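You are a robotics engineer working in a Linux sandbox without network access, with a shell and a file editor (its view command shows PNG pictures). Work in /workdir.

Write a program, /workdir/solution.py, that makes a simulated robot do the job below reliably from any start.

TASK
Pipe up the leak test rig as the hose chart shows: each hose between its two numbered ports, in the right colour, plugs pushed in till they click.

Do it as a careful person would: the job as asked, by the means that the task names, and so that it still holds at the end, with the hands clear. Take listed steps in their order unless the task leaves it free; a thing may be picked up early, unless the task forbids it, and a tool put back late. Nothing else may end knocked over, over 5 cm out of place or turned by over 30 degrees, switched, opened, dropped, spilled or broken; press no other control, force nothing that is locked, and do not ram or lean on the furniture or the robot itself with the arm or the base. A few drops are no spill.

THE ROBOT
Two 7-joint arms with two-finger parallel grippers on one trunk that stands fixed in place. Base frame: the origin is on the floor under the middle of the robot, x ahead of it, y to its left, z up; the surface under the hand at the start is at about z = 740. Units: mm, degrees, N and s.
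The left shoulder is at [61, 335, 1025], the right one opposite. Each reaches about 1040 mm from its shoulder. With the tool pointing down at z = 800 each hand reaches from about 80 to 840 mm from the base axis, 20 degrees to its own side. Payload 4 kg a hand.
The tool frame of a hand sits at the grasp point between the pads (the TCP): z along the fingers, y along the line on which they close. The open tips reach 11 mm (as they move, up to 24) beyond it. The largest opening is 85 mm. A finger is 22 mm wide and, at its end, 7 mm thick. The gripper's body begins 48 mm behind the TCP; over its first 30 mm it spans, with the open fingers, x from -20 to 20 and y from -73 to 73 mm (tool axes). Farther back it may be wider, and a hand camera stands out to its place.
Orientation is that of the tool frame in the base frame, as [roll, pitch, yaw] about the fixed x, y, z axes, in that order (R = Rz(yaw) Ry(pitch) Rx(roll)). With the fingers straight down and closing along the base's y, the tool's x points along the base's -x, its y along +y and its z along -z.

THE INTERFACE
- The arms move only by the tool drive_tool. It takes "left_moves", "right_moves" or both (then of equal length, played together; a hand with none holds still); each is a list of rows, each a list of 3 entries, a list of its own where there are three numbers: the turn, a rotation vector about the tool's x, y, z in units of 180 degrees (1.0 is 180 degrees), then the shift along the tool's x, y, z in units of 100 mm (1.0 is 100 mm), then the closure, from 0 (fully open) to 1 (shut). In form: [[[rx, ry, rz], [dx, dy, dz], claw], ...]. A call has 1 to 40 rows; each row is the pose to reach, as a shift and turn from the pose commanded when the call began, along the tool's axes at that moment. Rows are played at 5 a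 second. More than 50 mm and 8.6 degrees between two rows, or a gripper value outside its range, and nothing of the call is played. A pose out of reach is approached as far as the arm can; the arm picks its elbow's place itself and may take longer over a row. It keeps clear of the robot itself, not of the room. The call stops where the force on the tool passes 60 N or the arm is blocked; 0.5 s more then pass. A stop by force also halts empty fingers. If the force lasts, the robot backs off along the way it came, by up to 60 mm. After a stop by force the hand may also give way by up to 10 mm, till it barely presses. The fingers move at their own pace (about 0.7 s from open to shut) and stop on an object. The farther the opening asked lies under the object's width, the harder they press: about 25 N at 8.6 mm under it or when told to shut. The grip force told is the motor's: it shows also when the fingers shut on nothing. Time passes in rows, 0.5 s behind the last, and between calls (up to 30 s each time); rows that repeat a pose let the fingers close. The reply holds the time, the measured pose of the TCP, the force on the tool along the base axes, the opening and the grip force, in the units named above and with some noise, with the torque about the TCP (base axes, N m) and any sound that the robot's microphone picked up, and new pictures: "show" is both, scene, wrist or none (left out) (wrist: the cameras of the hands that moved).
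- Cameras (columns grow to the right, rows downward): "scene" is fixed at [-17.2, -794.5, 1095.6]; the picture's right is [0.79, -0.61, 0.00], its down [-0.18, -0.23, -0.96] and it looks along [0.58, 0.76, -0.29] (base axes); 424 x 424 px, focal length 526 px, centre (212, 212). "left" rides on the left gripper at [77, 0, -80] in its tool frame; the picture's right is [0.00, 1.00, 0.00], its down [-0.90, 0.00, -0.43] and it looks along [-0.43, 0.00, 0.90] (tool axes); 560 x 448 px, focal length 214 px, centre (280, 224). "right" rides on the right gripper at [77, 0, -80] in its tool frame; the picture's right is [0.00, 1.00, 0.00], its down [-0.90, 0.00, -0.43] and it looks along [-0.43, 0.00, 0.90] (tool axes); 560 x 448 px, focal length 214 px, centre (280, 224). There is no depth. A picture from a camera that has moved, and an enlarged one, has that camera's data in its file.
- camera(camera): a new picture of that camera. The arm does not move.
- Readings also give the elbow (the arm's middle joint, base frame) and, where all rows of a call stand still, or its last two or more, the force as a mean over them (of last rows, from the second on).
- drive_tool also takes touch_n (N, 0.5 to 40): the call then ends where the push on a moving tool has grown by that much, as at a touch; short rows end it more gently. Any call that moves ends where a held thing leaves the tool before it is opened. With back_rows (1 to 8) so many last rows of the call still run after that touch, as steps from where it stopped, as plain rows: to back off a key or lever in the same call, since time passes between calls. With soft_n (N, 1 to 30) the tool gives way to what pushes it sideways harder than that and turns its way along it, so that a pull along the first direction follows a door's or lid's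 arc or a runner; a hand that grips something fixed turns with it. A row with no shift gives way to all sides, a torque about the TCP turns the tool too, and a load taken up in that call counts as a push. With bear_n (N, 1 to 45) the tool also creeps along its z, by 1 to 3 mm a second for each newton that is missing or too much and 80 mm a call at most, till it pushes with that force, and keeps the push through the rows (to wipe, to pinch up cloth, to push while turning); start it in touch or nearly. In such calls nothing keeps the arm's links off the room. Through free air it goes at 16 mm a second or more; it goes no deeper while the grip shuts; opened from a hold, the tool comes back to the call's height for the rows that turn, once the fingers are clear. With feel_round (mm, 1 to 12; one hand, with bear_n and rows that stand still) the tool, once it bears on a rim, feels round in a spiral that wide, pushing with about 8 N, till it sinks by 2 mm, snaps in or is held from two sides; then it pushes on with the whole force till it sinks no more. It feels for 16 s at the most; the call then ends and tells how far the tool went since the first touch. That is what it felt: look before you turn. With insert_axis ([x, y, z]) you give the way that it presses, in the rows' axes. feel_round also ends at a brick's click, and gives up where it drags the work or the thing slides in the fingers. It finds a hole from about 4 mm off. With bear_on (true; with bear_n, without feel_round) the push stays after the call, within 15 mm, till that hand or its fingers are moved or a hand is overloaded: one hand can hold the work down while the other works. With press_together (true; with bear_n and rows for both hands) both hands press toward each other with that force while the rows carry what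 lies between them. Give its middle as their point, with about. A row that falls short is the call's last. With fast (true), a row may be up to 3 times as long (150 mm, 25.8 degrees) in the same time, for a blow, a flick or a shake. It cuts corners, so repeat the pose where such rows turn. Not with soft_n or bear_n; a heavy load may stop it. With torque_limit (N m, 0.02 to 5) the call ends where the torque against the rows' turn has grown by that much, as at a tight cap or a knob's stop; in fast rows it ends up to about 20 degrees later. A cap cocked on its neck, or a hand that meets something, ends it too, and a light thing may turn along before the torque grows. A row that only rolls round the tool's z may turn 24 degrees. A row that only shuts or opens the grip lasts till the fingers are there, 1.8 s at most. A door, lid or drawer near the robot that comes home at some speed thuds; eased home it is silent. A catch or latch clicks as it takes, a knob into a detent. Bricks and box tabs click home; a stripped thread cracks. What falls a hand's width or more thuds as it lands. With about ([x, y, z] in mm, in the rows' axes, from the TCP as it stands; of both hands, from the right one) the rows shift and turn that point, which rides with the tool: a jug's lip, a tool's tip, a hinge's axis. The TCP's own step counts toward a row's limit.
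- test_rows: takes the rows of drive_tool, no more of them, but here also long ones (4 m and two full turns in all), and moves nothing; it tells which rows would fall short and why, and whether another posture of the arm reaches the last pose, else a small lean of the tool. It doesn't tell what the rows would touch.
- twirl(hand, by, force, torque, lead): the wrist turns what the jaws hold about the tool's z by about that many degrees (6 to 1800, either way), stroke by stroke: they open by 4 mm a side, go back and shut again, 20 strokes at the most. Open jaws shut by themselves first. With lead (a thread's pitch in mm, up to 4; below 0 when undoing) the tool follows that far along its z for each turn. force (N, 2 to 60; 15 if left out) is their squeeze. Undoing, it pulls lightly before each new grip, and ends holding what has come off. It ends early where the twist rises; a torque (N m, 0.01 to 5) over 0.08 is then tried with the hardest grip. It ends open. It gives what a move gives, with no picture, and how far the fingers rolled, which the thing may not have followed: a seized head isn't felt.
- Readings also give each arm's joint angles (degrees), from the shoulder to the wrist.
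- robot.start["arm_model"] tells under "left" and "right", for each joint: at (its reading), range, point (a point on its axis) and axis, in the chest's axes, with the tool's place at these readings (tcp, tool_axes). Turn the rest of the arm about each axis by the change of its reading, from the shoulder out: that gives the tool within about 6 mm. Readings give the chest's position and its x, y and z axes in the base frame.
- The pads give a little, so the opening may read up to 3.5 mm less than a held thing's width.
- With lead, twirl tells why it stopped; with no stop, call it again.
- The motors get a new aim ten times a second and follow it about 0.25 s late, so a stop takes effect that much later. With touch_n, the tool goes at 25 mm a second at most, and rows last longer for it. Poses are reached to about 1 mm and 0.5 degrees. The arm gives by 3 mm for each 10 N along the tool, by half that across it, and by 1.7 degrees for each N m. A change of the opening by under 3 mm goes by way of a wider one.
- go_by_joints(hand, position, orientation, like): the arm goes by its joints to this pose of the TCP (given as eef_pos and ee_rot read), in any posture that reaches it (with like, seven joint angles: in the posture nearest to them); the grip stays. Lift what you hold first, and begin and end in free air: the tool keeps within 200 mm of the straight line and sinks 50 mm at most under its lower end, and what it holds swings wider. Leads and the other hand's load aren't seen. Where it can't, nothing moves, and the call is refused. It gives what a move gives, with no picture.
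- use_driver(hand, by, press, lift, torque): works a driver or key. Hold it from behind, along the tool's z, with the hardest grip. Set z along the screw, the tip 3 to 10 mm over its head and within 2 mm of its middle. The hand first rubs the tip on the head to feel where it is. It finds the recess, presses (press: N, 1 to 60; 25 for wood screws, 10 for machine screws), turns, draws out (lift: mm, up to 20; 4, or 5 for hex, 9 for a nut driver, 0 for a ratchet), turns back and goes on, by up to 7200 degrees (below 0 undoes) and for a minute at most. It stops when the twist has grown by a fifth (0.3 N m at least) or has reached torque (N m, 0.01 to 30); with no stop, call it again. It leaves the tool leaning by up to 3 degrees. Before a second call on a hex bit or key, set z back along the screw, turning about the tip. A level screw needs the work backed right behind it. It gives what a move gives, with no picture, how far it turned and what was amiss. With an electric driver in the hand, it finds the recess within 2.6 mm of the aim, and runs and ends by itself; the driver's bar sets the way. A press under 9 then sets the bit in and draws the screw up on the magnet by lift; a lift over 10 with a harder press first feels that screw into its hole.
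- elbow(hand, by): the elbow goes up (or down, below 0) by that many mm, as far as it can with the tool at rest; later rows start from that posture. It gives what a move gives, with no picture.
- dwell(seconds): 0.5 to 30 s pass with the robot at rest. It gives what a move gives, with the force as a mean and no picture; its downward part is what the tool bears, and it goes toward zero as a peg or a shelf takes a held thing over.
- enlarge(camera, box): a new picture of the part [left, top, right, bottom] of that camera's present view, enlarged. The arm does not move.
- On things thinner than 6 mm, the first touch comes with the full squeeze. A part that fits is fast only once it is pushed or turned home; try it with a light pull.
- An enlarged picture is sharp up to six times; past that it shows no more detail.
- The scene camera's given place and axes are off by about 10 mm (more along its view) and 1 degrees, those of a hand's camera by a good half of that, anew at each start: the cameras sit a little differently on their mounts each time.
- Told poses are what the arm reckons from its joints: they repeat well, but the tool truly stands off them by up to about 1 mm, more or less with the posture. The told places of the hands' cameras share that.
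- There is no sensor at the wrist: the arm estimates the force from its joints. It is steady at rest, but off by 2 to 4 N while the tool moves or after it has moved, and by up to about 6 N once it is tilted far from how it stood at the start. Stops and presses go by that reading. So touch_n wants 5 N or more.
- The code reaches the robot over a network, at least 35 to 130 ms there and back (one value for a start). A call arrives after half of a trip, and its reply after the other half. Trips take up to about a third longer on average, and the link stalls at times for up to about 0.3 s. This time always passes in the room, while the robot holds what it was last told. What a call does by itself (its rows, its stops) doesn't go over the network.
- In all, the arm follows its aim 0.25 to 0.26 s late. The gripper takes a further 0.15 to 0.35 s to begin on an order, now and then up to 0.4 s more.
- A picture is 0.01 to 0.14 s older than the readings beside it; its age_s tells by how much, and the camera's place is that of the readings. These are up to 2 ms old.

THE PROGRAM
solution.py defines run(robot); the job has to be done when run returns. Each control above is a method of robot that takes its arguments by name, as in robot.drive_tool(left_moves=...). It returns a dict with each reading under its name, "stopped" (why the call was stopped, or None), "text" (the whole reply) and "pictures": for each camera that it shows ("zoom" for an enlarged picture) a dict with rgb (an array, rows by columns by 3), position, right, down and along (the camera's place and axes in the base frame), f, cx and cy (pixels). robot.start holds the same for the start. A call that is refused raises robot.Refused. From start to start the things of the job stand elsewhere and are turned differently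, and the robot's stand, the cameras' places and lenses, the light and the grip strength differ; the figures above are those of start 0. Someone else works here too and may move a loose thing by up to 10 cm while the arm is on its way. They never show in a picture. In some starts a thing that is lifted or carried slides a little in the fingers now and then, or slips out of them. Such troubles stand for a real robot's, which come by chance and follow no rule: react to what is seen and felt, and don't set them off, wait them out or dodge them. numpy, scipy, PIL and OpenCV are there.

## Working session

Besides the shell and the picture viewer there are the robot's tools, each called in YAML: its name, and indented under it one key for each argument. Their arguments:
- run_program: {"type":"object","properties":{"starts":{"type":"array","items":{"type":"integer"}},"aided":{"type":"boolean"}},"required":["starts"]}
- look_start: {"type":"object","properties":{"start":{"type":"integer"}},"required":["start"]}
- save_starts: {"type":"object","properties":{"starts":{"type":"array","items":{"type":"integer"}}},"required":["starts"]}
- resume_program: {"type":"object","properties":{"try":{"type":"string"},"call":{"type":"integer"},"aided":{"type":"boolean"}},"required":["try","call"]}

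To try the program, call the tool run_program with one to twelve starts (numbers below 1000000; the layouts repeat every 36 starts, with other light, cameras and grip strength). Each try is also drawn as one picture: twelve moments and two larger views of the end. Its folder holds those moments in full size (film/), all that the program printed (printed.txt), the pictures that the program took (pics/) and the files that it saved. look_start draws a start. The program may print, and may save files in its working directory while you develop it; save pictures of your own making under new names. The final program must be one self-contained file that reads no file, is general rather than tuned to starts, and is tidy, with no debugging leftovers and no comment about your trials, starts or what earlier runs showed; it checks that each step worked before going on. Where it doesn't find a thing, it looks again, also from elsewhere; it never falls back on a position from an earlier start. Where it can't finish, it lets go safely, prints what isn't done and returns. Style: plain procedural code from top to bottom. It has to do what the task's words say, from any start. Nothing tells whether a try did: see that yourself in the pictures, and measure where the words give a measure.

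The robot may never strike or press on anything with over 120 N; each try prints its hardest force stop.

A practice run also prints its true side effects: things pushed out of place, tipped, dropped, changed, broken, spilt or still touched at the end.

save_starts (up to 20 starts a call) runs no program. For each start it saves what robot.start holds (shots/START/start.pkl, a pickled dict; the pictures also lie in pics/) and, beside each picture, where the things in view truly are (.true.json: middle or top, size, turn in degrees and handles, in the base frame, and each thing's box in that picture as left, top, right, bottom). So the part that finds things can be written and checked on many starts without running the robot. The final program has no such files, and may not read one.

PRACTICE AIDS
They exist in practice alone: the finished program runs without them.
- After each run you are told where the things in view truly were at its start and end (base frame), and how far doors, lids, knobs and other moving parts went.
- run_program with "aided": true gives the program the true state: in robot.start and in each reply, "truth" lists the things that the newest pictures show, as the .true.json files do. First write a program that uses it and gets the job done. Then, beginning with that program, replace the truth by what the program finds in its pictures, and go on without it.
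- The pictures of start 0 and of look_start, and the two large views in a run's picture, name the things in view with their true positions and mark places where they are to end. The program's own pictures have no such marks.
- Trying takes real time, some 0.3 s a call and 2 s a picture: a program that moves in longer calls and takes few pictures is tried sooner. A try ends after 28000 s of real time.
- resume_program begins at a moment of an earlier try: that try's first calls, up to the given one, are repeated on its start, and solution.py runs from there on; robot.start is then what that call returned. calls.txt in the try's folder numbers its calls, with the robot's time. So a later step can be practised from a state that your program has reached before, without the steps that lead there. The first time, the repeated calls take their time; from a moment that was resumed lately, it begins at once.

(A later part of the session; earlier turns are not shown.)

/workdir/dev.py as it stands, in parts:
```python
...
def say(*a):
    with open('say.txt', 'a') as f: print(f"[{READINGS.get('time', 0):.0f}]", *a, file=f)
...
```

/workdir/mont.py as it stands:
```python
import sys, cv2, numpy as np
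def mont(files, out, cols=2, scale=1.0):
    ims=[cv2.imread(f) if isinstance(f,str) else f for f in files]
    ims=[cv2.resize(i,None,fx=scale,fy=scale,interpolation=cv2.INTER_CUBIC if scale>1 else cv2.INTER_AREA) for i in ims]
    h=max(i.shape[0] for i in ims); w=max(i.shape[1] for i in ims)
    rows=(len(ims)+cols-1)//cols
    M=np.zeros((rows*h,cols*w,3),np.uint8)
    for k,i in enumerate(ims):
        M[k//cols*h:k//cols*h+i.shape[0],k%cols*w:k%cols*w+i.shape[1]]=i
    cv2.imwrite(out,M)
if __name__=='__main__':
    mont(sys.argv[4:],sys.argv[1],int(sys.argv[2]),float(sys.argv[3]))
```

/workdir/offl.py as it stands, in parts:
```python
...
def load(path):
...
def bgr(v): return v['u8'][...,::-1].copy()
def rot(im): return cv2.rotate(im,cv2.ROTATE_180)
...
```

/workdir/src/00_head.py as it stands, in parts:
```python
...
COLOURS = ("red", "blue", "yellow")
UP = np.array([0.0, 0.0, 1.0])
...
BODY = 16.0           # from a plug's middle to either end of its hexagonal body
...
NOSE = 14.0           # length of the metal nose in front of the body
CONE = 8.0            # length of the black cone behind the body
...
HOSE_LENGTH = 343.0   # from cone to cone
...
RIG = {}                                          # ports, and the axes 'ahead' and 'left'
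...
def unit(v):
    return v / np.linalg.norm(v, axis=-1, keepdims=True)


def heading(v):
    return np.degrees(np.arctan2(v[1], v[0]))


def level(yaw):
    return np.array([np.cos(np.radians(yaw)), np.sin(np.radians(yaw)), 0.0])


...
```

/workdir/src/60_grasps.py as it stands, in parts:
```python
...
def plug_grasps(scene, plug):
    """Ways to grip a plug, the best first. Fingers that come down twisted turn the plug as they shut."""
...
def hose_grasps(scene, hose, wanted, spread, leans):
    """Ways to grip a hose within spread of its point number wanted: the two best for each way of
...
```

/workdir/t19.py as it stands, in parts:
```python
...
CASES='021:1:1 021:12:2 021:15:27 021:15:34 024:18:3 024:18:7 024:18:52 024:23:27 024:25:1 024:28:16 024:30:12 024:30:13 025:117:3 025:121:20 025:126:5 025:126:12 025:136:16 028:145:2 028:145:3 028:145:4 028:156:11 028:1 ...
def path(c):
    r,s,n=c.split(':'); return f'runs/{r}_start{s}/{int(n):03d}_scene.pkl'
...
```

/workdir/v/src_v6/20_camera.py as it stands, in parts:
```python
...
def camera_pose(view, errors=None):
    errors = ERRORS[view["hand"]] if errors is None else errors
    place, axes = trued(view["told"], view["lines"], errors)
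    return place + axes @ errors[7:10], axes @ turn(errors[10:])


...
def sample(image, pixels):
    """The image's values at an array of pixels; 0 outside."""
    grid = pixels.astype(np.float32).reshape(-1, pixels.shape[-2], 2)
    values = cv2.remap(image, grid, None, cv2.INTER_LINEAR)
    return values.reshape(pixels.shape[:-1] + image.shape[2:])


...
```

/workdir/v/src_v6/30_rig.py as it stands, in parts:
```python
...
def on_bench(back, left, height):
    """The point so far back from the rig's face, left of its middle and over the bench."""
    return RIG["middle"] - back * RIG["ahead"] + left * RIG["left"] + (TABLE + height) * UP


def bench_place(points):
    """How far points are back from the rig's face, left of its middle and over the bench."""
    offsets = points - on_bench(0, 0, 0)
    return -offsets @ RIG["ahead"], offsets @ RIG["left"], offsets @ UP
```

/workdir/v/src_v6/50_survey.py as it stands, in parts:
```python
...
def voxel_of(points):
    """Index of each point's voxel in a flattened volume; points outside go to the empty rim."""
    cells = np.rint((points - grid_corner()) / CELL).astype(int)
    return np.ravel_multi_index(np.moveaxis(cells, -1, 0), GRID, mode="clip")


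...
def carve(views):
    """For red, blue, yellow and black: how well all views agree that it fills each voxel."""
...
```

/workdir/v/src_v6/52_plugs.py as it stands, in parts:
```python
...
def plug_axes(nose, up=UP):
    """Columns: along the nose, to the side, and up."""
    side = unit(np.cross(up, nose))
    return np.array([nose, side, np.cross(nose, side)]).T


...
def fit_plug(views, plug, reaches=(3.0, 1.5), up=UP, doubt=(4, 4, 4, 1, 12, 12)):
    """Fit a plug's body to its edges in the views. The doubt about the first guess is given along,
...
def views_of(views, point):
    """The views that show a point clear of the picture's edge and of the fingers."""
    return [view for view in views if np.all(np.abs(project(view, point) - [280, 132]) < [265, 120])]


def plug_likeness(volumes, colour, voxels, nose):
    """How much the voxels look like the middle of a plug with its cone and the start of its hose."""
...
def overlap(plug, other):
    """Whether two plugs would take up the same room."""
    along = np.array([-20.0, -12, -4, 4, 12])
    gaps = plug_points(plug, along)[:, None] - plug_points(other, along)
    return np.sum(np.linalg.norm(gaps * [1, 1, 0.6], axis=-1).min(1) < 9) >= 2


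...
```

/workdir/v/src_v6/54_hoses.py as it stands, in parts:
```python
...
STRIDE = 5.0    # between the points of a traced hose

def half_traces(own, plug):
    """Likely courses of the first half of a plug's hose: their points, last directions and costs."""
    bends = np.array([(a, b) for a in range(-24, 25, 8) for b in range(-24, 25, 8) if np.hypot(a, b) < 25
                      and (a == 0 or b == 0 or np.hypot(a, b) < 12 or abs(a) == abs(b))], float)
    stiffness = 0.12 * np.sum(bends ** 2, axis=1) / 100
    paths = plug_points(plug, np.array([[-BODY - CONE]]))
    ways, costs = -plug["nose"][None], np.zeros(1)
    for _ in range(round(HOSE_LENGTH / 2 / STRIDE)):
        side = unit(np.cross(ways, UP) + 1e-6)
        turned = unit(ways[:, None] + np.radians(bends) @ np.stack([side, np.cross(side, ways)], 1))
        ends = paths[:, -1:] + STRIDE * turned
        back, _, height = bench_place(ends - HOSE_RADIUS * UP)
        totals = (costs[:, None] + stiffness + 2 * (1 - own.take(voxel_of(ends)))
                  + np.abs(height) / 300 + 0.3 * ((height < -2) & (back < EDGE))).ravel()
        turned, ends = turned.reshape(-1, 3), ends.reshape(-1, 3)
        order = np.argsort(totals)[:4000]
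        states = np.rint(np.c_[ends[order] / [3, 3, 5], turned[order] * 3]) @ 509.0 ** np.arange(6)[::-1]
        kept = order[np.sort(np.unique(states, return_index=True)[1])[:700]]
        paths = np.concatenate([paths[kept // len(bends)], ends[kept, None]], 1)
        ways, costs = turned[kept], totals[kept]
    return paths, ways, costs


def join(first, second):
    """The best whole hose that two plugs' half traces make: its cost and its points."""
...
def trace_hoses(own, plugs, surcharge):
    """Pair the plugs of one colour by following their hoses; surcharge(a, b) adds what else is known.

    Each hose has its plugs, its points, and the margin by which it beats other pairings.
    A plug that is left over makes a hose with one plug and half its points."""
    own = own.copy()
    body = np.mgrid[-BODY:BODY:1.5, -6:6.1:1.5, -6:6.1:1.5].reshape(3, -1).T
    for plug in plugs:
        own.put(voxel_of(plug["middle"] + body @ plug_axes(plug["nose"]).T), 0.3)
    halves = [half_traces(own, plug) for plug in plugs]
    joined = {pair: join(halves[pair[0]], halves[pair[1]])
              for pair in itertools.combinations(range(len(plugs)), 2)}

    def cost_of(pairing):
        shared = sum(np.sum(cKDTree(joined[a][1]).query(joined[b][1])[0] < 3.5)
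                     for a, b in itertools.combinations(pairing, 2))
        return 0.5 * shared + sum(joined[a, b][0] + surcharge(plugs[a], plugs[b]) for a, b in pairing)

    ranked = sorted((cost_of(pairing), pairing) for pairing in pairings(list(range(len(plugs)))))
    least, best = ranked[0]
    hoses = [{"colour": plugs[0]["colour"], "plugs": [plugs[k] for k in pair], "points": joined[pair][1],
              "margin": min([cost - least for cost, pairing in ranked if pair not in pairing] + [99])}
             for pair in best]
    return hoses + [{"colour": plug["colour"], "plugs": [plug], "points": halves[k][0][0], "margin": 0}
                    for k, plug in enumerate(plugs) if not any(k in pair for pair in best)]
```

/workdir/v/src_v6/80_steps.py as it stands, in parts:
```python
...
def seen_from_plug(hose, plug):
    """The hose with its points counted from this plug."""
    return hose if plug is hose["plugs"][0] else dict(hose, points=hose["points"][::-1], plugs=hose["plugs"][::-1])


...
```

View /workdir/v/m.png

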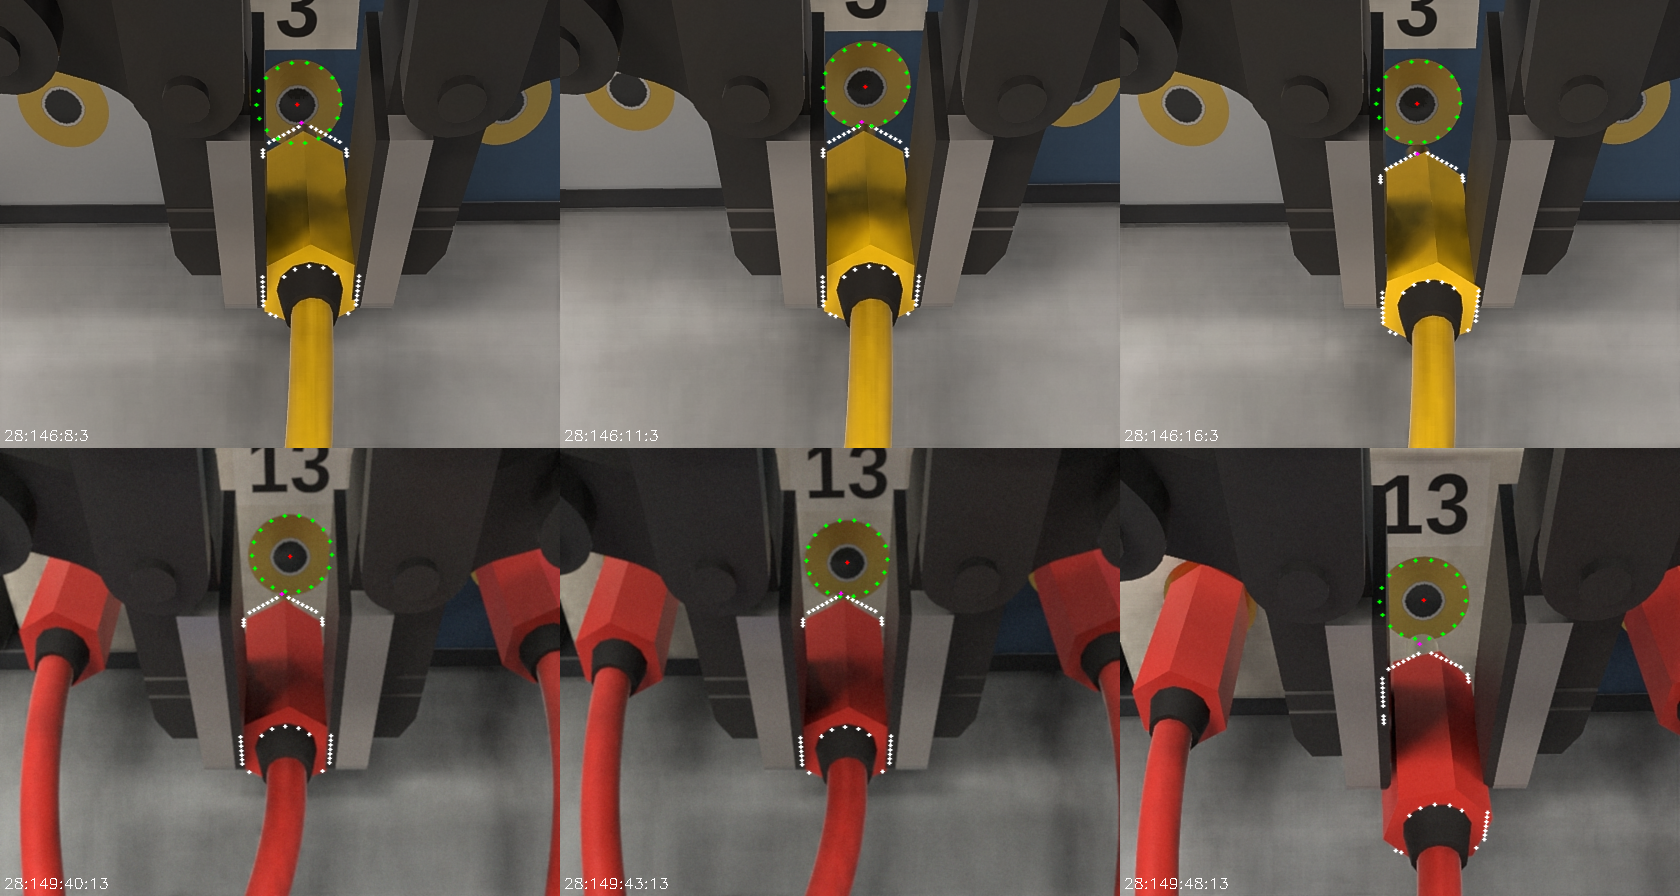

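```bash
cd /workdir; cat > t21.py <<'EOF'
import glob,re,numpy as np
ok=[]
for f in sorted(glob.glob('runs/02[1458]_*/say.txt')):
    txt=open(f).read()
    for blk in txt.split('PLUG_IN')[1:]:
        blk=blk.split('_scene')[0]
        p=re.findall(r'push (\S) (\S+)',blk)
        g=re.search(r'grip (\w+) \[(.*?)\].*tilt (\d+) open (\d+) room (\S+) .*-> \w+ (\S+)',blk)
        if not p: continue
        h=re.search(r'held shift \[(.*?)\] turn \[(.*?)\] sup (\S+)',blk)
        if len(p)>1: print(f[5:-8],blk.split('\n')[0].split('] ')[0][:48],g.group(1)[0],'t',g.group(3),'o',g.group(4),'w',g.group(6),'sh',h.group(1),'|',' '.join(a+b for a,b in p))
        else: ok.append(float(p[0][1]))
print(len(ok),np.percentile(ok,[1,10,50,90,99]))
EOF
python3 t21.py
```

```text
021_start10  y(92,205,10 y-50 p3 1.18/0.68) -> 3 l t 18 o 30 w 14.0 sh -0.5  0.8 -0.3 | x16.6 x15.6 x16.7 S2.5
021_start16  b(74,73,10 y-4 p0 1.34/0.77) -> 5 l t 15 o 26 w 13.9 sh -0.4 -0.5 -0.5 | x14.0 S1.9
021_start16  r(153,-219,15 y-21 p-6 1.15/0.41) -> 15 r t 9 o 26 w 16.4 sh -0.8  3.1 -0.9 | x13.6 x13.6 x13.9 x13.9 x13.4 S-0.2
024_start18  y(84,205,8 y-46 p2 1.10/0.69) -> 3 l t 17 o 20 w 14.0 sh 0.6 1.3 0.8 | x14.5 x13.9 x13.0 x5.0 x13.1 x12.3 x12.5
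024_start22  r(75,-166,11 y-32 p-9 1.21/0.80) -> 15 r t 20 o 20 w 14.4 sh 0.8 1.5 1.9 | x-7.1 x3.0 x2.7 x13.2 x13.9 x14.1 x14.2
024_start27  b(114,-80,8 y-59 p-1 1.30/0.80) -> 10 r t 14 o 26 w 14.9 sh 0.1 0.6 0.2 | x13.2 S2.2
024_start27  r(114,-256,9 y-61 p1 1.35/0.93) -> 14 r t 16 o 26 w 14.0 sh 0.6 0.4 0.8 | x13.9 S3.0
024_start33  r(195,-316,10 y27 p1 1.38/0.85) -> 12 r t 16 o 26 w 14.1 sh -0.6  0.3 -0.7 | x11.9 x3.2 x15.2 x3.8 x14.8 x14.6 x14.9
025_start126  b(105,53,9 y-10 p1 1.31/0.80) -> 5 l t 16 o 20 w 14.1 sh 0.8 0.9 1.  | x12.8 S-1.0
025_start134  y(107,400,8 y-33 p-0 1.39/0.66) -> 1 l t 15 o 30 w 14.0 sh  9.8  4.1 -3.6 | x5.9 x5.1 x4.7 x5.0 x4.4 x3.4
028_start145  y(118,162,8 y-35 p2 1.30/0.74) -> 2 l t 17 o 26 w 14.0 sh -0.6 -0.4 -0.7 | x4.9 S0.1
028_start145  y(86,161,10 y-47 p3 1.15/0.75) -> 4 l t 18 o 26 w 14.0 sh -0.4 -0.5 -0.5 | x6.3 x5.8 x15.2 x4.8 x14.5 x14.9 x12.4
028_start145  y(84,173,9 y-40 p2 1.23/0.69) -> 4 l t 17 o 26 w 14.0 sh -0.2 -0.6 -0.3 | x5.8 x5.7 x14.7 x5.5 x14.8 x14.3 x14.4
028_start145  y(91,166,9 y-45 p2 1.23/0.81) -> 4 l t 17 o 26 w 14.8 sh -0.6  0.1 -0.7 | x6.6 x13.5 x15.5 x6.2 x15.4 x15.3 x15.4
028_start146  y(92,205,9 y-49 p2 1.29/0.74) -> 3 l t 17 o 30 w 13.9 sh 0.5 2.  1.5 | x15.5 x16.0 x16.0 x5.4 x15.6 x15.1 x15.6
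028_start149  r(239,389,9 y-10 p4 1.31/0.82) -> 13 l t 19 o 26 w 14.0 sh 0.  0.6 0.  | x14.4 x15.0 x15.7 x6.0 x15.2 x15.5 x15.7
028_start151  y(83,220,9 y-44 p1 1.32/0.68) -> 3 l t 16 o 26 w 14.0 sh 0.2 0.6 0.3 | x13.1 x7.3 x14.2 x5.1 x14.1 x14.3 x14.1
704 [-7.194 -2.4    0.7    1.7    2.2  ]
```

```bash
cd /workdir; python3 tv.py 5 028:156:2,4,6,8,10,13,15,18,19,21:260:170; grep -v "scene plugs\|noreach" runs/028_start156/say.txt | sed -n 1,70p | cut -c1-160 | grep -v "^\[[0-9]*\]       [rb]"
```

```text
[25] CAL 16 [643.4 -97.8 770.4] [-0.03, 0.04, 0.03, -0.03, 0.01, -0.01, -0.0, -4.38, 5.48, 0.15, -0.3, -0.09, -0.31] [-0.01, 0.01, -0.04, -0.02, -0.04, 0.03, 0.
[52]   UNWIND right [18.0, 6.0, 46.0, 118.0, 174.0, -58.0, 9.0] -> [-52.0, 8.0, -32.0, 116.0, 5.0, 58.0, 175.0] True []
[62]       y(108,380,9 y57 p-0 1.35/0.73) y(131,399,9 y49 p3 1.32/0.74) m49
[62]       y(117,141,8 y-13 p-0 1.30/0.75) y(106,186,8 y-15 p2 1.31/0.72) m49
[62] PARK y(108,380,9 y57 p-0 1.35/0.73) y(131,399,9 y49 p3 1.32/0.74)
[84]   grip left [238. 254.  16.] i36 yaw 118 tilt 30 open 20 room 3.2 price 2.2 -> True 5.2
[97]   to [410. 378.  33.]
[101]   trail True 003_trail
[117]       y(233,368,9 y9 p2 1.36/0.83) y(240,440,7 y15 p1 1.28/0.83) m49
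[117] PARK y(233,368,9 y9 p2 1.36/0.83) y(240,440,7 y15 p1 1.28/0.83)
[130]   grip left [414. 365.   1.] i33 yaw 100 tilt 30 open 20 room 4.3 price 1.8 -> True 5.2
[142]   to [409. 428.  33.]
[146]   trail True 005_trail
[162]       y(242,386,7 y-9 p4 1.49/0.75) y(228,457,7 y-1 p-0 1.50/0.66) m24
[162] PARK b(85,242,8 y-57 p1 1.32/0.81) b(109,224,9 y-51 p2 1.30/0.73)
[176]   grip left [201. 381.   5.] i33 yaw 27 tilt 30 open 20 room 3.2 price 1.4 -> True 5.2
[190]   to [415. 318.  36.]
[192]   trail True 007_trail
[208] PLUG_IN y(228,457,8 y-0 p-0 1.48/0.69) -> 1
[222]   grip left [231. 457.   8.] iNone yaw -0 tilt 15 open 26 room 19.9 price 0.0 -> True 14.0
[235]   009_held shift [-0.2 -0.3 -0.3] turn [-0.4  3. ] sup 0.86 w 14.0
[240]   push S -2.6 F-0 
[256]       y#1(out1.3 1.32/0.97) y(90,201,9 y-46 p2 1.21/0.64) m60
[256] PLUG_IN y(90,201,9 y-46 p2 1.21/0.64) -> 3
[256]   -> plug_in False
[256] LAY_OPEN y(90,201,9 y-46 p2 1.21/0.64)
[270]   grip left [122. 234.   7.] i4 yaw -46 tilt 0 open 20 room 9.8 price 0.0 -> True 5.2
[274]   to [124. 230.  33.]
[278]   heard ['heard: thud']
[290]       y(145,155,19 y-72 p3 1.01/0.67) m0
[307]       y(145,155,19 y-72 p0 1.00/0.61) m0
[327]       y(146,156,20 y-72 p3 1.06/0.64) m0
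[327] LAY_OUT y(146,156,20 y-72 p3 1.06/0.64) []
[327]   -> lay_out False
[327] PLUG_IN y(107,184,10 y-14 p-1 1.32/0.68) -> 3
[341]   grip left [110. 185.  10.] iNone yaw -14 tilt 14 open 26 room 4.7 price 0.0 -> True 14.0
[345]   014_held shift [-1.4 -0.2 -1.7] turn [-0.2  4.1] sup 0.88 w 14.0
[350]   push S -2.0 F2 
[365]       y#1(out1.5 1.37/0.92) y#3(out1.5 1.34/0.77) m9
[365]       y(75,121,9 y-41 p2 1.28/0.77) y(40,218,11 y-21 p-6 1.28/0.65) m9
[365] PLUG_IN y(40,218,11 y-21 p-6 1.28/0.65) -> 2
[365]   -> plug_in False
[365] LAY_OUT y(75,121,9 y-41 p2 1.28/0.77) y(40,218,11 y-21 p-6 1.28/0.65) [289.0, 1.0]
[382]   grip left [108. 151.   8.] i4 yaw -39 tilt 0 open 20 room 8.7 price 0.5 -> True 5.2
[394]   to [159. 196.  32.]
[412]       y(51,81,9 y11 p2 1.20/0.78) y(32,235,43 y-19 p14 1.24/0.61) m11
[427]       y(51,81,9 y11 p3 1.20/0.79) y(33,235,43 y-20 p14 1.19/0.61) m10
[448]       y(51,81,9 y11 p3 1.19/0.77) y(33,235,42 y-21 p12 1.23/0.59) m14
[448] UNPLUG y#1(out0.8 1.31/0.86)
[464]   grip left [ 20. 331.  30.] iNone yaw -1 tilt 16 open 26 room 18.4 price 0.0 -> True 14.0
[467]   heard ['heard: pop']
[483]       y#3(out1.0 1.09/0.59) y(52,82,9 y12 p3 1.21/0.75) m13
[483]       y(89,348,8 y34 p1 1.25/0.77) y(50,239,42 y4 p11 1.28/0.53) m13
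[483] PLUG_IN y(52,82,9 y12 p3 1.21/0.75) -> 1
[496]   grip left [51. 82.  9.] iNone yaw 9 tilt 21 open 20 room 0.6 price 9.3 -> True 14.0
[502]   020_held shift [0.1 0.1 0.1] turn [-2.4  1.8] sup 0.83 w 14.0
[506]   push S -3.3 F-22 nostop
[507]   short {'left': ([30.0, 332.0, 51.0], [12.2, -0.3, 2.0], 1.7, [-0.4, -0.9, 0.0])} []
```

View /workdir/v/m.png

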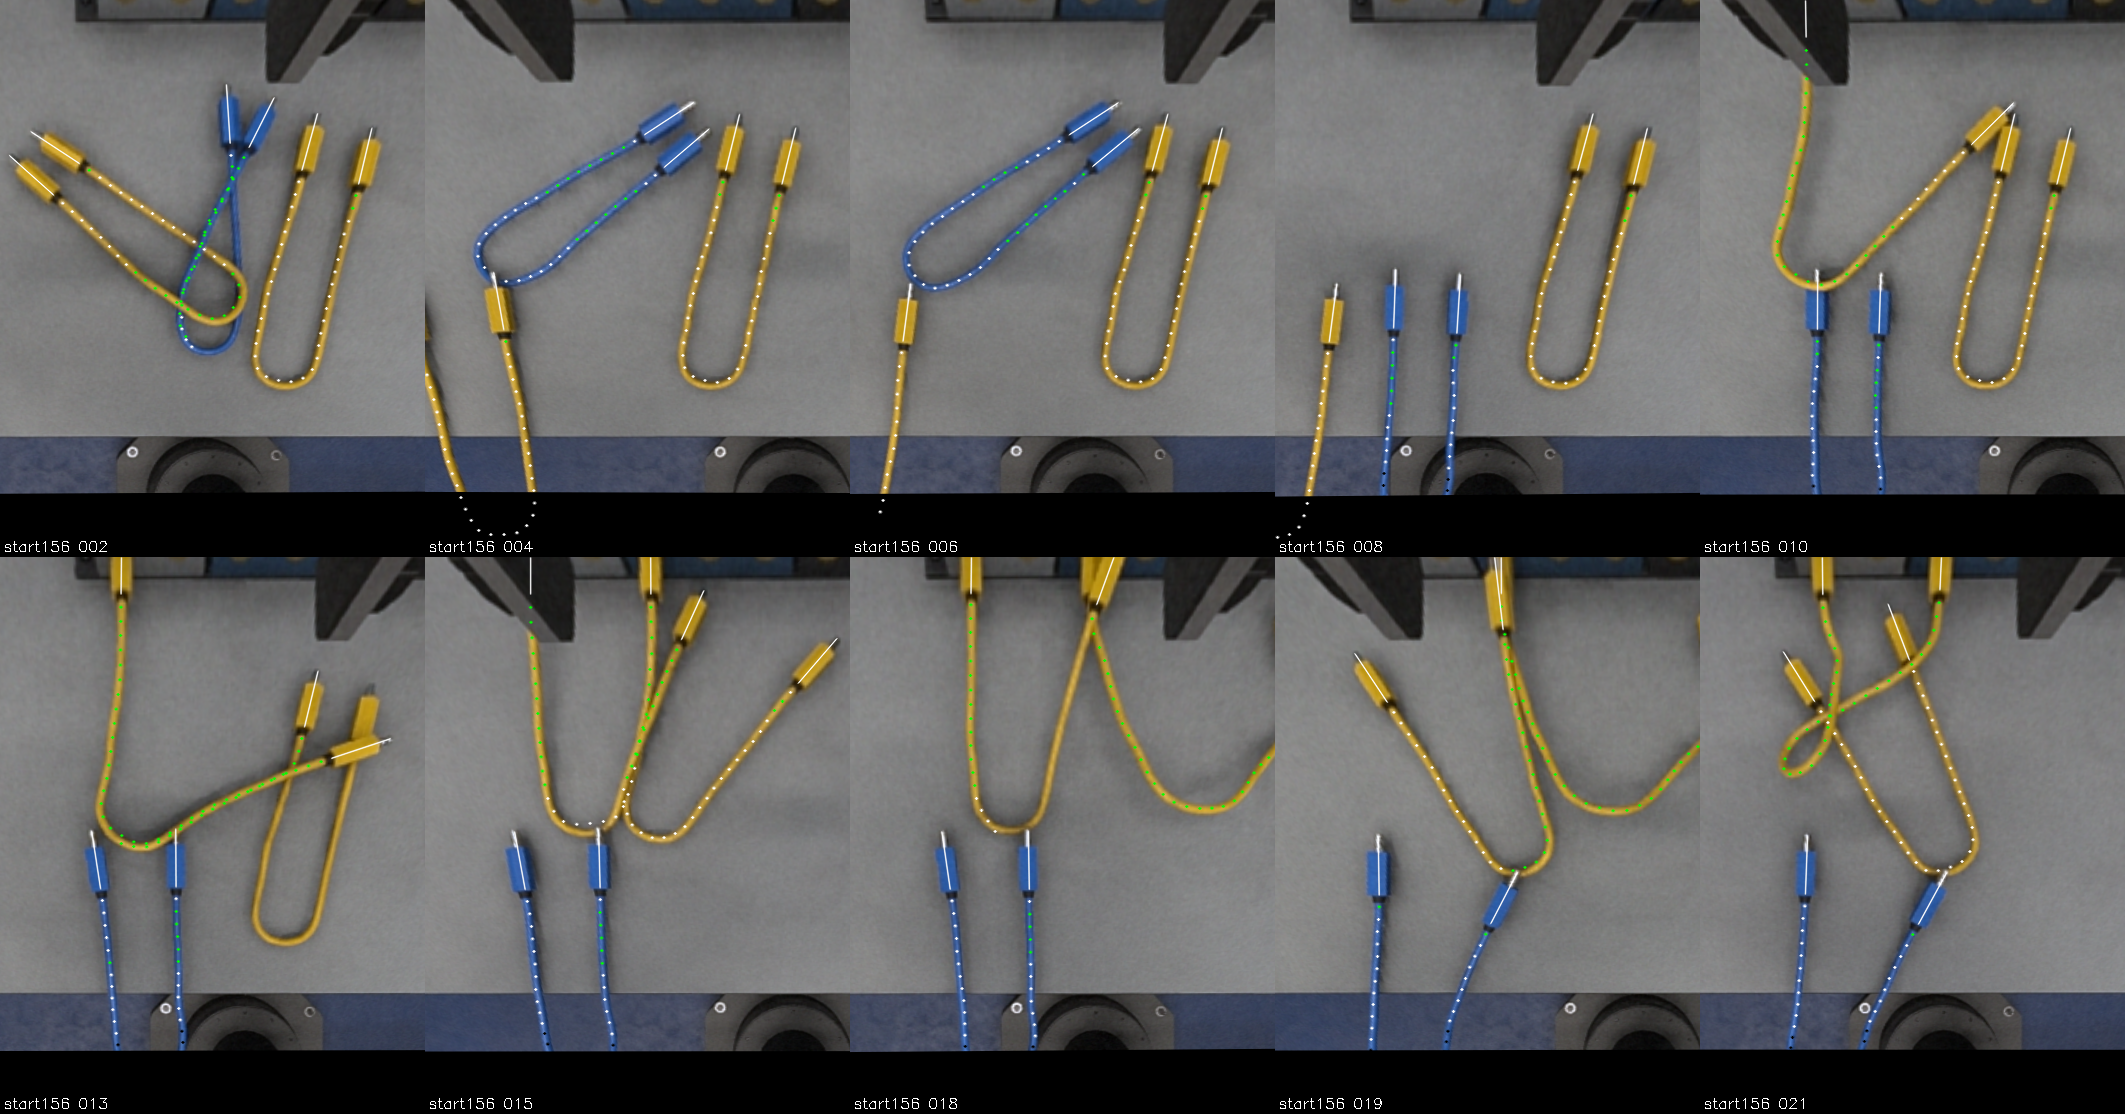

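```bash
cd /workdir; python3 - <<'EOF'
p='src/54_hoses.py'; s=open(p).read()
s=s.replace('''def half_traces(own, plug):
    """Likely courses of the first half of a plug's hose: their points, last directions and costs."""
''','''def without_plugs(own, plugs):
    """The voxels of a colour with those of the plugs dimmed, so that no trace runs through them."""
    own = own.copy()
    body = np.mgrid[-BODY:BODY:1.5, -6:6.1:1.5, -6:6.1:1.5].reshape(3, -1).T
    for plug in plugs:
        own.put(voxel_of(plug["middle"] + body @ plug_axes(plug["nose"]).T), 0.3)
    return own


def traces(own, plug, length):
    """Likely courses of a plug's hose over a length: their points, last directions and costs."""
''')
s=s.replace("for _ in range(round(HOSE_LENGTH / 2 / STRIDE)):","for _ in range(round(length / STRIDE)):")
s=s.replace('''    own = own.copy()
    body = np.mgrid[-BODY:BODY:1.5, -6:6.1:1.5, -6:6.1:1.5].reshape(3, -1).T
    for plug in plugs:
        own.put(voxel_of(plug["middle"] + body @ plug_axes(plug["nose"]).T), 0.3)
    halves = [half_traces(own, plug) for plug in plugs]
''','''    own = without_plugs(own, plugs)
    halves = [traces(own, plug, HOSE_LENGTH / 2) for plug in plugs]
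''')
open(p,'w').write(s)
EOF
cat > t22.py <<'EOF'
from offl import *
from t19 import CASES,path
def covered(views,volumes,plugs):
    colour=plugs[0]['colour']
    own=without_plugs(volumes[colour],plugs)
    out=[]
    for plug in plugs:
        paths,ways,costs=traces(own,plug,HOSE_LENGTH-10)
        sides=unit(np.cross(UP,ways)+1e-6)
        best=None
        for more in (0,5,10,15,20):
            mid=paths[:,-1]+(more+CONE+BODY)*ways
            fill=np.mean([own.take(voxel_of(mid+a*ways+b*sides)) for a in (-13,-7,0,7,13) for b in (-5,0,5)],0)
            nose=np.mean([own.take(voxel_of(mid+21*ways+b*sides)) for b in (-3,3)],0)
            cone=own.take(voxel_of(mid-20*ways))
            sc=fill-0.2*nose-0.2*cone-costs/100
            for k in np.argsort(-sc)[:60]:
                g=dict(colour=colour,middle=mid[k],nose=ways[k],score=sc[k],fill=fill[k],cost=costs[k],more=more)
                if not any(overlap(g,o) for o in plugs):
                    if best is None or g['score']>best['score']: best=g
                    break
        if best: out.append(best)
    return sorted(out,key=lambda g:-g['score'])
if __name__=='__main__':
  from tv import topview
  ims=[]
  for c in CASES+['021:3:22','028:145:9','028:145:14','028:145:70']:
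    d=load(path(c)); V=carve(d['views']); sc=d['scene']
    for col in COLOURS:
        own=[p for p in sc['plugs'] if p['colour']==col]
        if len(own)<(4 if col=='yellow' else 6):
            t=time.time(); gs=covered(d['views'],V,own); t=time.time()-t
            fs=[fit_plug(views_of(d['views'],g['middle']),g) for g in gs[:2]]
            print(c,col,'%.1fs'%t,*['| (%.0f,%.0f,%.0f y%.0f) s%.2f f%.2f c%.0f m%d sup%.2f mv%.1f'%(*bench_place(g['middle']),heading(g['nose']),g['score'],g['fill'],g['cost'],g['more'],f['support'],np.linalg.norm(f['middle']-g['middle'])) for g,f in zip(gs,fs)],flush=True)
EOF
python3 t22.py
```

```text
021:1:1 yellow 0.2s | (160,352,14 y17) s0.41 f0.63 c15 m15 sup0.71 mv4.3 | (114,168,-7 y-26) s0.36 f0.56 c6 m20 sup0.45 mv14.0
021:12:2 yellow 0.2s | (138,208,12 y3) s0.52 f0.95 c17 m20 sup0.58 mv3.4 | (138,146,22 y-71) s0.27 f0.71 c20 m10 sup0.24 mv4.3
021:15:27 red 0.4s | (194,-105,9 y10) s0.65 f1.00 c7 m20 sup0.58 mv1.0 | (13,-118,20 y-12) s0.47 f0.62 c9 m20 sup0.47 mv11.3
021:15:34 red 0.4s | (124,-229,15 y-13) s0.69 f0.97 c8 m15 sup0.46 mv2.9 | (237,-355,21 y4) s0.47 f0.63 c8 m15 sup0.78 mv11.4
024:18:3 blue 0.4s | (61,-162,20 y7) s0.28 f0.44 c11 m15 sup0.47 mv5.9 | (54,-136,-3 y-17) s0.20 f0.41 c11 m20 sup0.57 mv12.4
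024:18:7 blue 0.4s | (437,404,-14 y151) s0.22 f0.59 c33 m10 sup0.06 mv5.9 | (118,-2,18 y-18) s0.20 f0.38 c14 m15 sup0.72 mv13.2
024:18:52 red 0.4s | (234,-91,11 y-13) s0.51 f0.68 c8 m15 sup0.56 mv3.7 | (201,-344,18 y38) s0.48 f0.64 c6 m15 sup0.89 mv11.4
024:23:27 red 0.5s | (134,-260,9 y-62) s0.61 f0.93 c9 m20 sup0.38 mv4.1 | (104,-367,22 y-90) s0.59 f0.81 c12 m20 sup0.22 mv5.1
024:25:1 yellow 0.2s | (167,316,13 y30) s0.46 f0.68 c14 m20 sup0.60 mv4.3 | (117,133,20 y-9) s0.25 f0.40 c6 m20 sup0.38 mv11.7
024:28:16 red 0.5s | (43,-399,19 y26) s0.64 f0.83 c6 m15 sup0.81 mv12.8 | (64,-91,4 y4) s0.63 f0.96 c15 m20 sup0.31 mv3.8
024:30:12 blue 0.5s | (234,252,19 y-11) s0.33 f0.47 c6 m20 sup0.78 mv14.0 | (129,56,21 y-13) s0.33 f0.67 c25 m20 sup0.25 mv6.9
024:30:13 blue 0.4s | (113,48,12 y13) s0.55 f0.84 c22 m20 sup0.53 mv2.7 | (235,251,19 y-10) s0.29 f0.43 c9 m20 sup0.70 mv12.6
025:117:3 yellow 0.2s | (105,350,17 y14) s0.70 f0.95 c13 m20 sup0.52 mv7.9 | (58,179,18 y-7) s0.28 f0.45 c10 m20 sup0.36 mv2.8
025:121:20 blue 0.5s | (198,149,12 y20) s0.68 f0.99 c9 m15 sup0.57 mv5.2 | (16,148,42 y-13) s0.42 f0.60 c12 m20 sup0.28 mv5.8
025:126:5 blue 0.5s | (243,374,13 y-8) s0.36 f0.46 c8 m20 sup0.55 mv3.3 | (52,-134,-2 y-9) s0.18 f0.44 c17 m20 sup0.52 mv11.9
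025:126:12 blue 0.4s | (251,341,15 y18) s0.54 f0.70 c12 m15 sup0.59 mv4.1 | (61,-161,19 y7) s0.28 f0.48 c14 m15 sup0.56 mv5.2
025:136:16 red 0.4s | (45,-398,20 y32) s0.75 f0.89 c7 m15 sup0.84 mv14.5 | (73,-85,13 y12) s0.73 f0.98 c15 m20 sup0.59 mv3.6
028:145:2 yellow 0.2s | (113,170,1 y-26) s0.43 f0.63 c7 m20 sup0.53 mv9.2 | (140,131,-3 y-26) s0.38 f0.56 c6 m20 sup0.49 mv12.1
028:145:3 yellow 0.2s | (112,167,-3 y-26) s0.39 f0.60 c7 m20 sup0.57 mv10.7 | (143,134,-1 y-25) s0.36 f0.56 c8 m20 sup0.32 mv8.4
028:145:4 yellow 0.2s | (116,170,-5 y-26) s0.43 f0.61 c7 m20 sup0.54 mv12.4 | (139,133,1 y-27) s0.42 f0.58 c8 m20 sup0.40 mv9.0
028:156:11 yellow 0.2s | (116,140,10 y-17) s0.72 f0.91 c8 m15 sup0.72 mv2.1 | (118,138,14 y-15) s0.65 f0.82 c9 m20 sup0.71 mv6.1
028:156:16 yellow 0.2s | (21,246,35 y10) s0.68 f0.92 c11 m15 sup0.38 mv4.3 | (40,227,51 y-28) s0.51 f0.68 c11 m20 sup0.44 mv3.2
021:3:22 red 0.4s | (74,-357,20 y51) s0.52 f0.67 c6 m20 sup0.80 mv13.7 | (98,-321,18 y43) s0.48 f0.62 c6 m15 sup0.79 mv11.1
028:145:9 blue 0.5s | (53,-175,21 y25) s0.28 f0.47 c13 m15 sup0.73 mv14.3 | (57,-144,-5 y9) s0.22 f0.49 c14 m20 sup0.56 mv11.0
028:145:14 blue 0.4s | (43,-188,-5 y9) s0.25 f0.56 c13 m20 sup0.54 mv7.8 | (57,-148,1 y7) s0.25 f0.49 c16 m20 sup0.33 mv3.7
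028:145:70 blue 0.4s | (37,-1,58 y-37) s0.46 f0.67 c16 m15 sup0.50 mv4.7 | (15,171,24 y24) s0.42 f0.64 c16 m10 sup0.26 mv5.2
```

```bash
cd /workdir; cat > t22.py <<'EOF'
from offl import *
from t19 import CASES,path
def covered_plug(views, volumes, plugs):
    colour = plugs[0]["colour"]
    lone = trace_hoses(volumes[colour], plugs, lambda *pair: 0)[-1]["plugs"][0]
    own = without_plugs(volumes[colour], plugs)
    path = traces(own, lone, HOSE_LENGTH - 10)[0][0]
    guesses = []
    for yaw, along, rise in itertools.product(range(-15, 16, 5), range(32, 53, 2), (0, -3, 3, -6, 6)):
        nose = level(heading(path[-1] - path[-4]) + yaw)
        middle = path[-1] + along * nose + rise * UP
        guesses.append({"colour": colour, "middle": middle, "nose": nose, 'k':(yaw,along,rise),
                        "score": plug_likeness({**volumes, colour: own}, colour, voxel_of(middle), nose)})
    guess = max(guesses, key=lambda guess: guess["score"])
    plug = fit_plug(views_of(views, guess["middle"]), guess)
    return plug,guess,any(overlap(plug, other) for other in plugs)
if __name__=='__main__':
  from tv import topview
  ims=[]
  for c in CASES+['021:3:22','028:145:9','028:145:14','028:145:70']:
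    d=load(path(c)); V=carve(d['views']); sc=d['scene']
    for col in COLOURS:
        own=[p for p in sc['plugs'] if p['colour']==col]
        if len(own)%2:
            t=time.time(); f,g,o=covered_plug(d['views'],V,own); t=time.time()-t
            print(c,col,'%.1fs'%t,'(%.0f,%.0f,%.0f y%.0f p%.0f) s%.2f sup%.2f mv%.1f'%(*bench_place(f['middle']),heading(f['nose']),np.degrees(f['nose'][2]),f['score'],f['support'],np.linalg.norm(f['middle']-g['middle'])),g['k'],o,flush=True)
EOF
python3 t22.py
```

```text
021:1:1 yellow 0.3s (159,352,9 y16 p1) s1.07 sup0.69 mv2.0 (0, 44, 3) False
021:12:2 yellow 0.3s (135,207,10 y3 p1) s0.77 sup0.59 mv1.9 (0, 46, 0) False
021:15:27 red 0.4s (194,-105,8 y9 p0) s0.75 sup0.55 mv5.8 (5, 38, -3) False
021:15:34 red 0.4s (123,-230,12 y-14 p2) s1.00 sup0.47 mv1.0 (0, 40, 3) False
024:18:3 blue 0.4s (390,406,73 y146 p-0) s0.52 sup0.02 mv0.8 (-15, 34, 0) False
024:18:7 blue 0.4s (437,380,3 y-172 p-1) s0.66 sup0.16 mv5.2 (15, 32, 0) False
024:18:52 red 0.4s (233,-92,8 y-10 p-2) s0.92 sup0.59 mv3.9 (-5, 40, 3) False
024:23:27 red 0.5s (139,-259,11 y-68 p-2) s1.02 sup0.47 mv1.9 (0, 40, 6) False
024:25:1 yellow 0.3s (167,316,9 y27 p2) s0.99 sup0.56 mv4.1 (0, 44, 6) False
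024:28:16 red 0.5s (72,-95,8 y-0 p1) s1.06 sup0.46 mv4.5 (0, 40, 0) False
024:30:12 blue 0.5s (176,40,14 y-34 p-3) s0.70 sup0.34 mv4.1 (15, 48, -3) False
025:117:3 yellow 0.2s (105,354,10 y23 p-8) s1.12 sup0.47 mv4.6 (5, 38, -6) False
025:121:20 blue 0.4s (196,149,9 y16 p-4) s0.78 sup0.41 mv6.4 (-15, 34, 0) False
025:126:5 blue 0.4s (243,375,10 y-10 p3) s0.99 sup0.59 mv1.7 (-5, 40, 0) False
025:126:12 blue 0.5s (249,342,10 y19 p-1) s0.91 sup0.63 mv3.2 (-5, 48, 0) False
025:136:16 red 0.4s (75,-87,11 y12 p-10) s1.17 sup0.61 mv3.9 (10, 42, -6) False
028:145:2 yellow 0.2s (159,353,9 y16 p2) s0.98 sup0.62 mv4.6 (5, 44, 3) False
028:145:3 yellow 0.2s (109,99,18 y-33 p0) s0.31 sup0.01 mv1.7 (10, 44, -3) False
028:145:4 yellow 0.2s (158,354,7 y17 p-1) s0.97 sup0.61 mv5.0 (0, 48, 6) False
028:156:11 yellow 0.3s (117,141,8 y-13 p0) s0.93 sup0.75 mv5.4 (-5, 46, 6) False
028:156:16 yellow 0.2s (17,242,30 y0 p0) s0.87 sup0.49 mv4.5 (-10, 46, -6) False
028:145:9 blue 0.4s (-42,234,42 y26 p5) s0.46 sup0.16 mv4.1 (5, 46, -3) False
```

```bash
cd /workdir; cat > t23.py <<'EOF'
from offl import *
import random
fs=['runs/028_start156/016_scene.pkl','runs/028_start156/017_scene.pkl','runs/028_start156/018_scene.pkl','runs/028_start156/019_scene.pkl','runs/028_start147/039_scene.pkl','runs/028_start145/009_scene.pkl','runs/028_start145/024_scene.pkl','runs/028_start145/005_scene.pkl']
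al=sorted(glob.glob('runs/02[58]_*/*_scene.pkl')); random.seed(1); fs+=random.sample([a for a in al if 'start122' not in a],50)
E=[];S=[]
for f in fs:
    d=load(f); V=carve(d['views'])
    for port in range(16):
        middles = RIG["ports"][port] - np.multiply.outer(BODY + np.arange(0, NOSE, 2), RIG["ahead"])
        s=np.array([plug_likeness(V, colour, voxel_of(middles), RIG["ahead"]) for colour in COLOURS]).max()
        if port in d['scene']['seated']: S.append((s+d['scene']['seated'][port]['support'],s))
        else: E.append((round(float(s),2),f,port+1))
print(sorted(E)[-10:]); print(np.sort(np.array(S),0)[:8])
EOF
python3 t23.py
```

```text
[(0.41, 'runs/025_start112/014_scene.pkl', 13), (0.42, 'runs/028_start145/036_scene.pkl', 5), (0.43, 'runs/028_start145/036_scene.pkl', 4), (0.44, 'runs/028_start145/024_scene.pkl', 5), (0.44, 'runs/028_start155/008_scene.pkl', 14), (0.46, 'runs/028_start155/024_scene.pkl', 14), (0.48, 'runs/028_start145/024_scene.pkl', 4), (0.73, 'runs/028_start156/017_scene.pkl', 3), (0.75, 'runs/028_start156/016_scene.pkl', 3), (0.79, 'runs/028_start156/018_scene.pkl', 3)]
[[1.62 0.86]
 [1.64 1.  ]
 [1.68 1.01]
 [1.69 1.02]
 [1.69 1.03]
 [1.72 1.05]
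 [1.73 1.07]
 [1.73 1.08]]
```

```bash
cd /workdir; cat > t24.py <<'EOF'
from offl import *
d=load('runs/028_start145/005_scene.pkl'); sc=d['scene']; sc['views']=d['views']
h=[h for h in sc['hoses'] if h['colour']=='blue' and bench_place(h['points'])[1].mean()>200][0]
print(np.array(bench_place(h['points'][::3])).round())
for p in h['plugs']:
    gs=hose_grasps(sc,seen_from_plug(h,p),4,20,(0,20,-20))
    print([(g['index'],round(g['price'],1),round(g['room'],1)) for g in gs])
    gs=plug_grasps(sc,p); print(len(gs),[(round(g['price'],1),round(g['room'],1),heading(np.cross(g['axes'][:,1],UP)).round()) for g in gs[:5]])
vs=sorted(d['views'],key=lambda v:np.linalg.norm(camera_pose(v)[0]-on_bench(100,280,200)))[:4]
mont([rot(bgr(v)) for v in vs],'v/m.png',2,1.4)
EOF
python3 t24.py; grep -n "" runs/028_start145/calls.txt | sed -n 95,125p | cut -c1-120
```

```text
[[ 32.  18.   5.   0.   1.   2.   6.  14.  24.  35.  32.  26.  21.  16.  12.  20.  20.  17.   6.   0.   9.  22.  36.]
 [301. 299. 301. 293. 277. 260. 245. 239. 244. 247. 230. 214. 197. 181. 166. 174. 188. 204. 217. 230. 238. 245. 250.]
 [ 37.  49.  61.  75.  85.  86.  77.  63.  49.  40.  45.  51.  57.  63.  71.  84.  95.  92.  84.  74.  61.  51.  40.]]
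[]
424 [(0.0, np.float64(7.3), np.float64(160.0)), (0.7, np.float64(6.3), np.float64(160.0)), (0.7, np.float64(8.3), np.float64(160.0)), (0.8, np.float64(9.8), np.float64(160.0)), (1.0, np.float64(6.0), np.float64(160.0))]
[]
405 [(0.0, np.float64(11.7), np.float64(161.0)), (0.7, np.float64(11.2), np.float64(161.0)), (0.7, np.float64(12.2), np.float64(161.0)), (0.8, np.float64(12.8), np.float64(161.0)), (1.0, np.float64(11.2), np.float64(161.0))]
95:95 100.7 s drive_tool
96:96 100.8 s camera
97:97 101.0 s camera
98:98 106.9 s drive_tool
99:99 107.1 s test_rows
100:100 109.5 s drive_tool
101:101 111.0 s drive_tool
102:102 111.1 s camera
103:103 113.6 s drive_tool
104:104 114.8 s drive_tool
105:105 118.6 s drive_tool
106:106 121.8 s dwell
107:107 126.6 s drive_tool
108:108 127.8 s drive_tool
109:109 129.5 s drive_tool
110:110 132.0 s drive_tool
111:111 133.8 s drive_tool
112:112 134.0 s camera
113:113 134.1 s camera
114:114 135.6 s drive_tool
115:115 135.7 s camera
116:116 135.8 s camera
117:117 137.4 s drive_tool
118:118 137.6 s camera
119:119 137.7 s camera
120:120 139.7 s drive_tool
121:121 139.8 s camera
122:122 139.9 s camera
123:123 141.6 s drive_tool
124:124 141.7 s camera
125:125 141.8 s camera
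```

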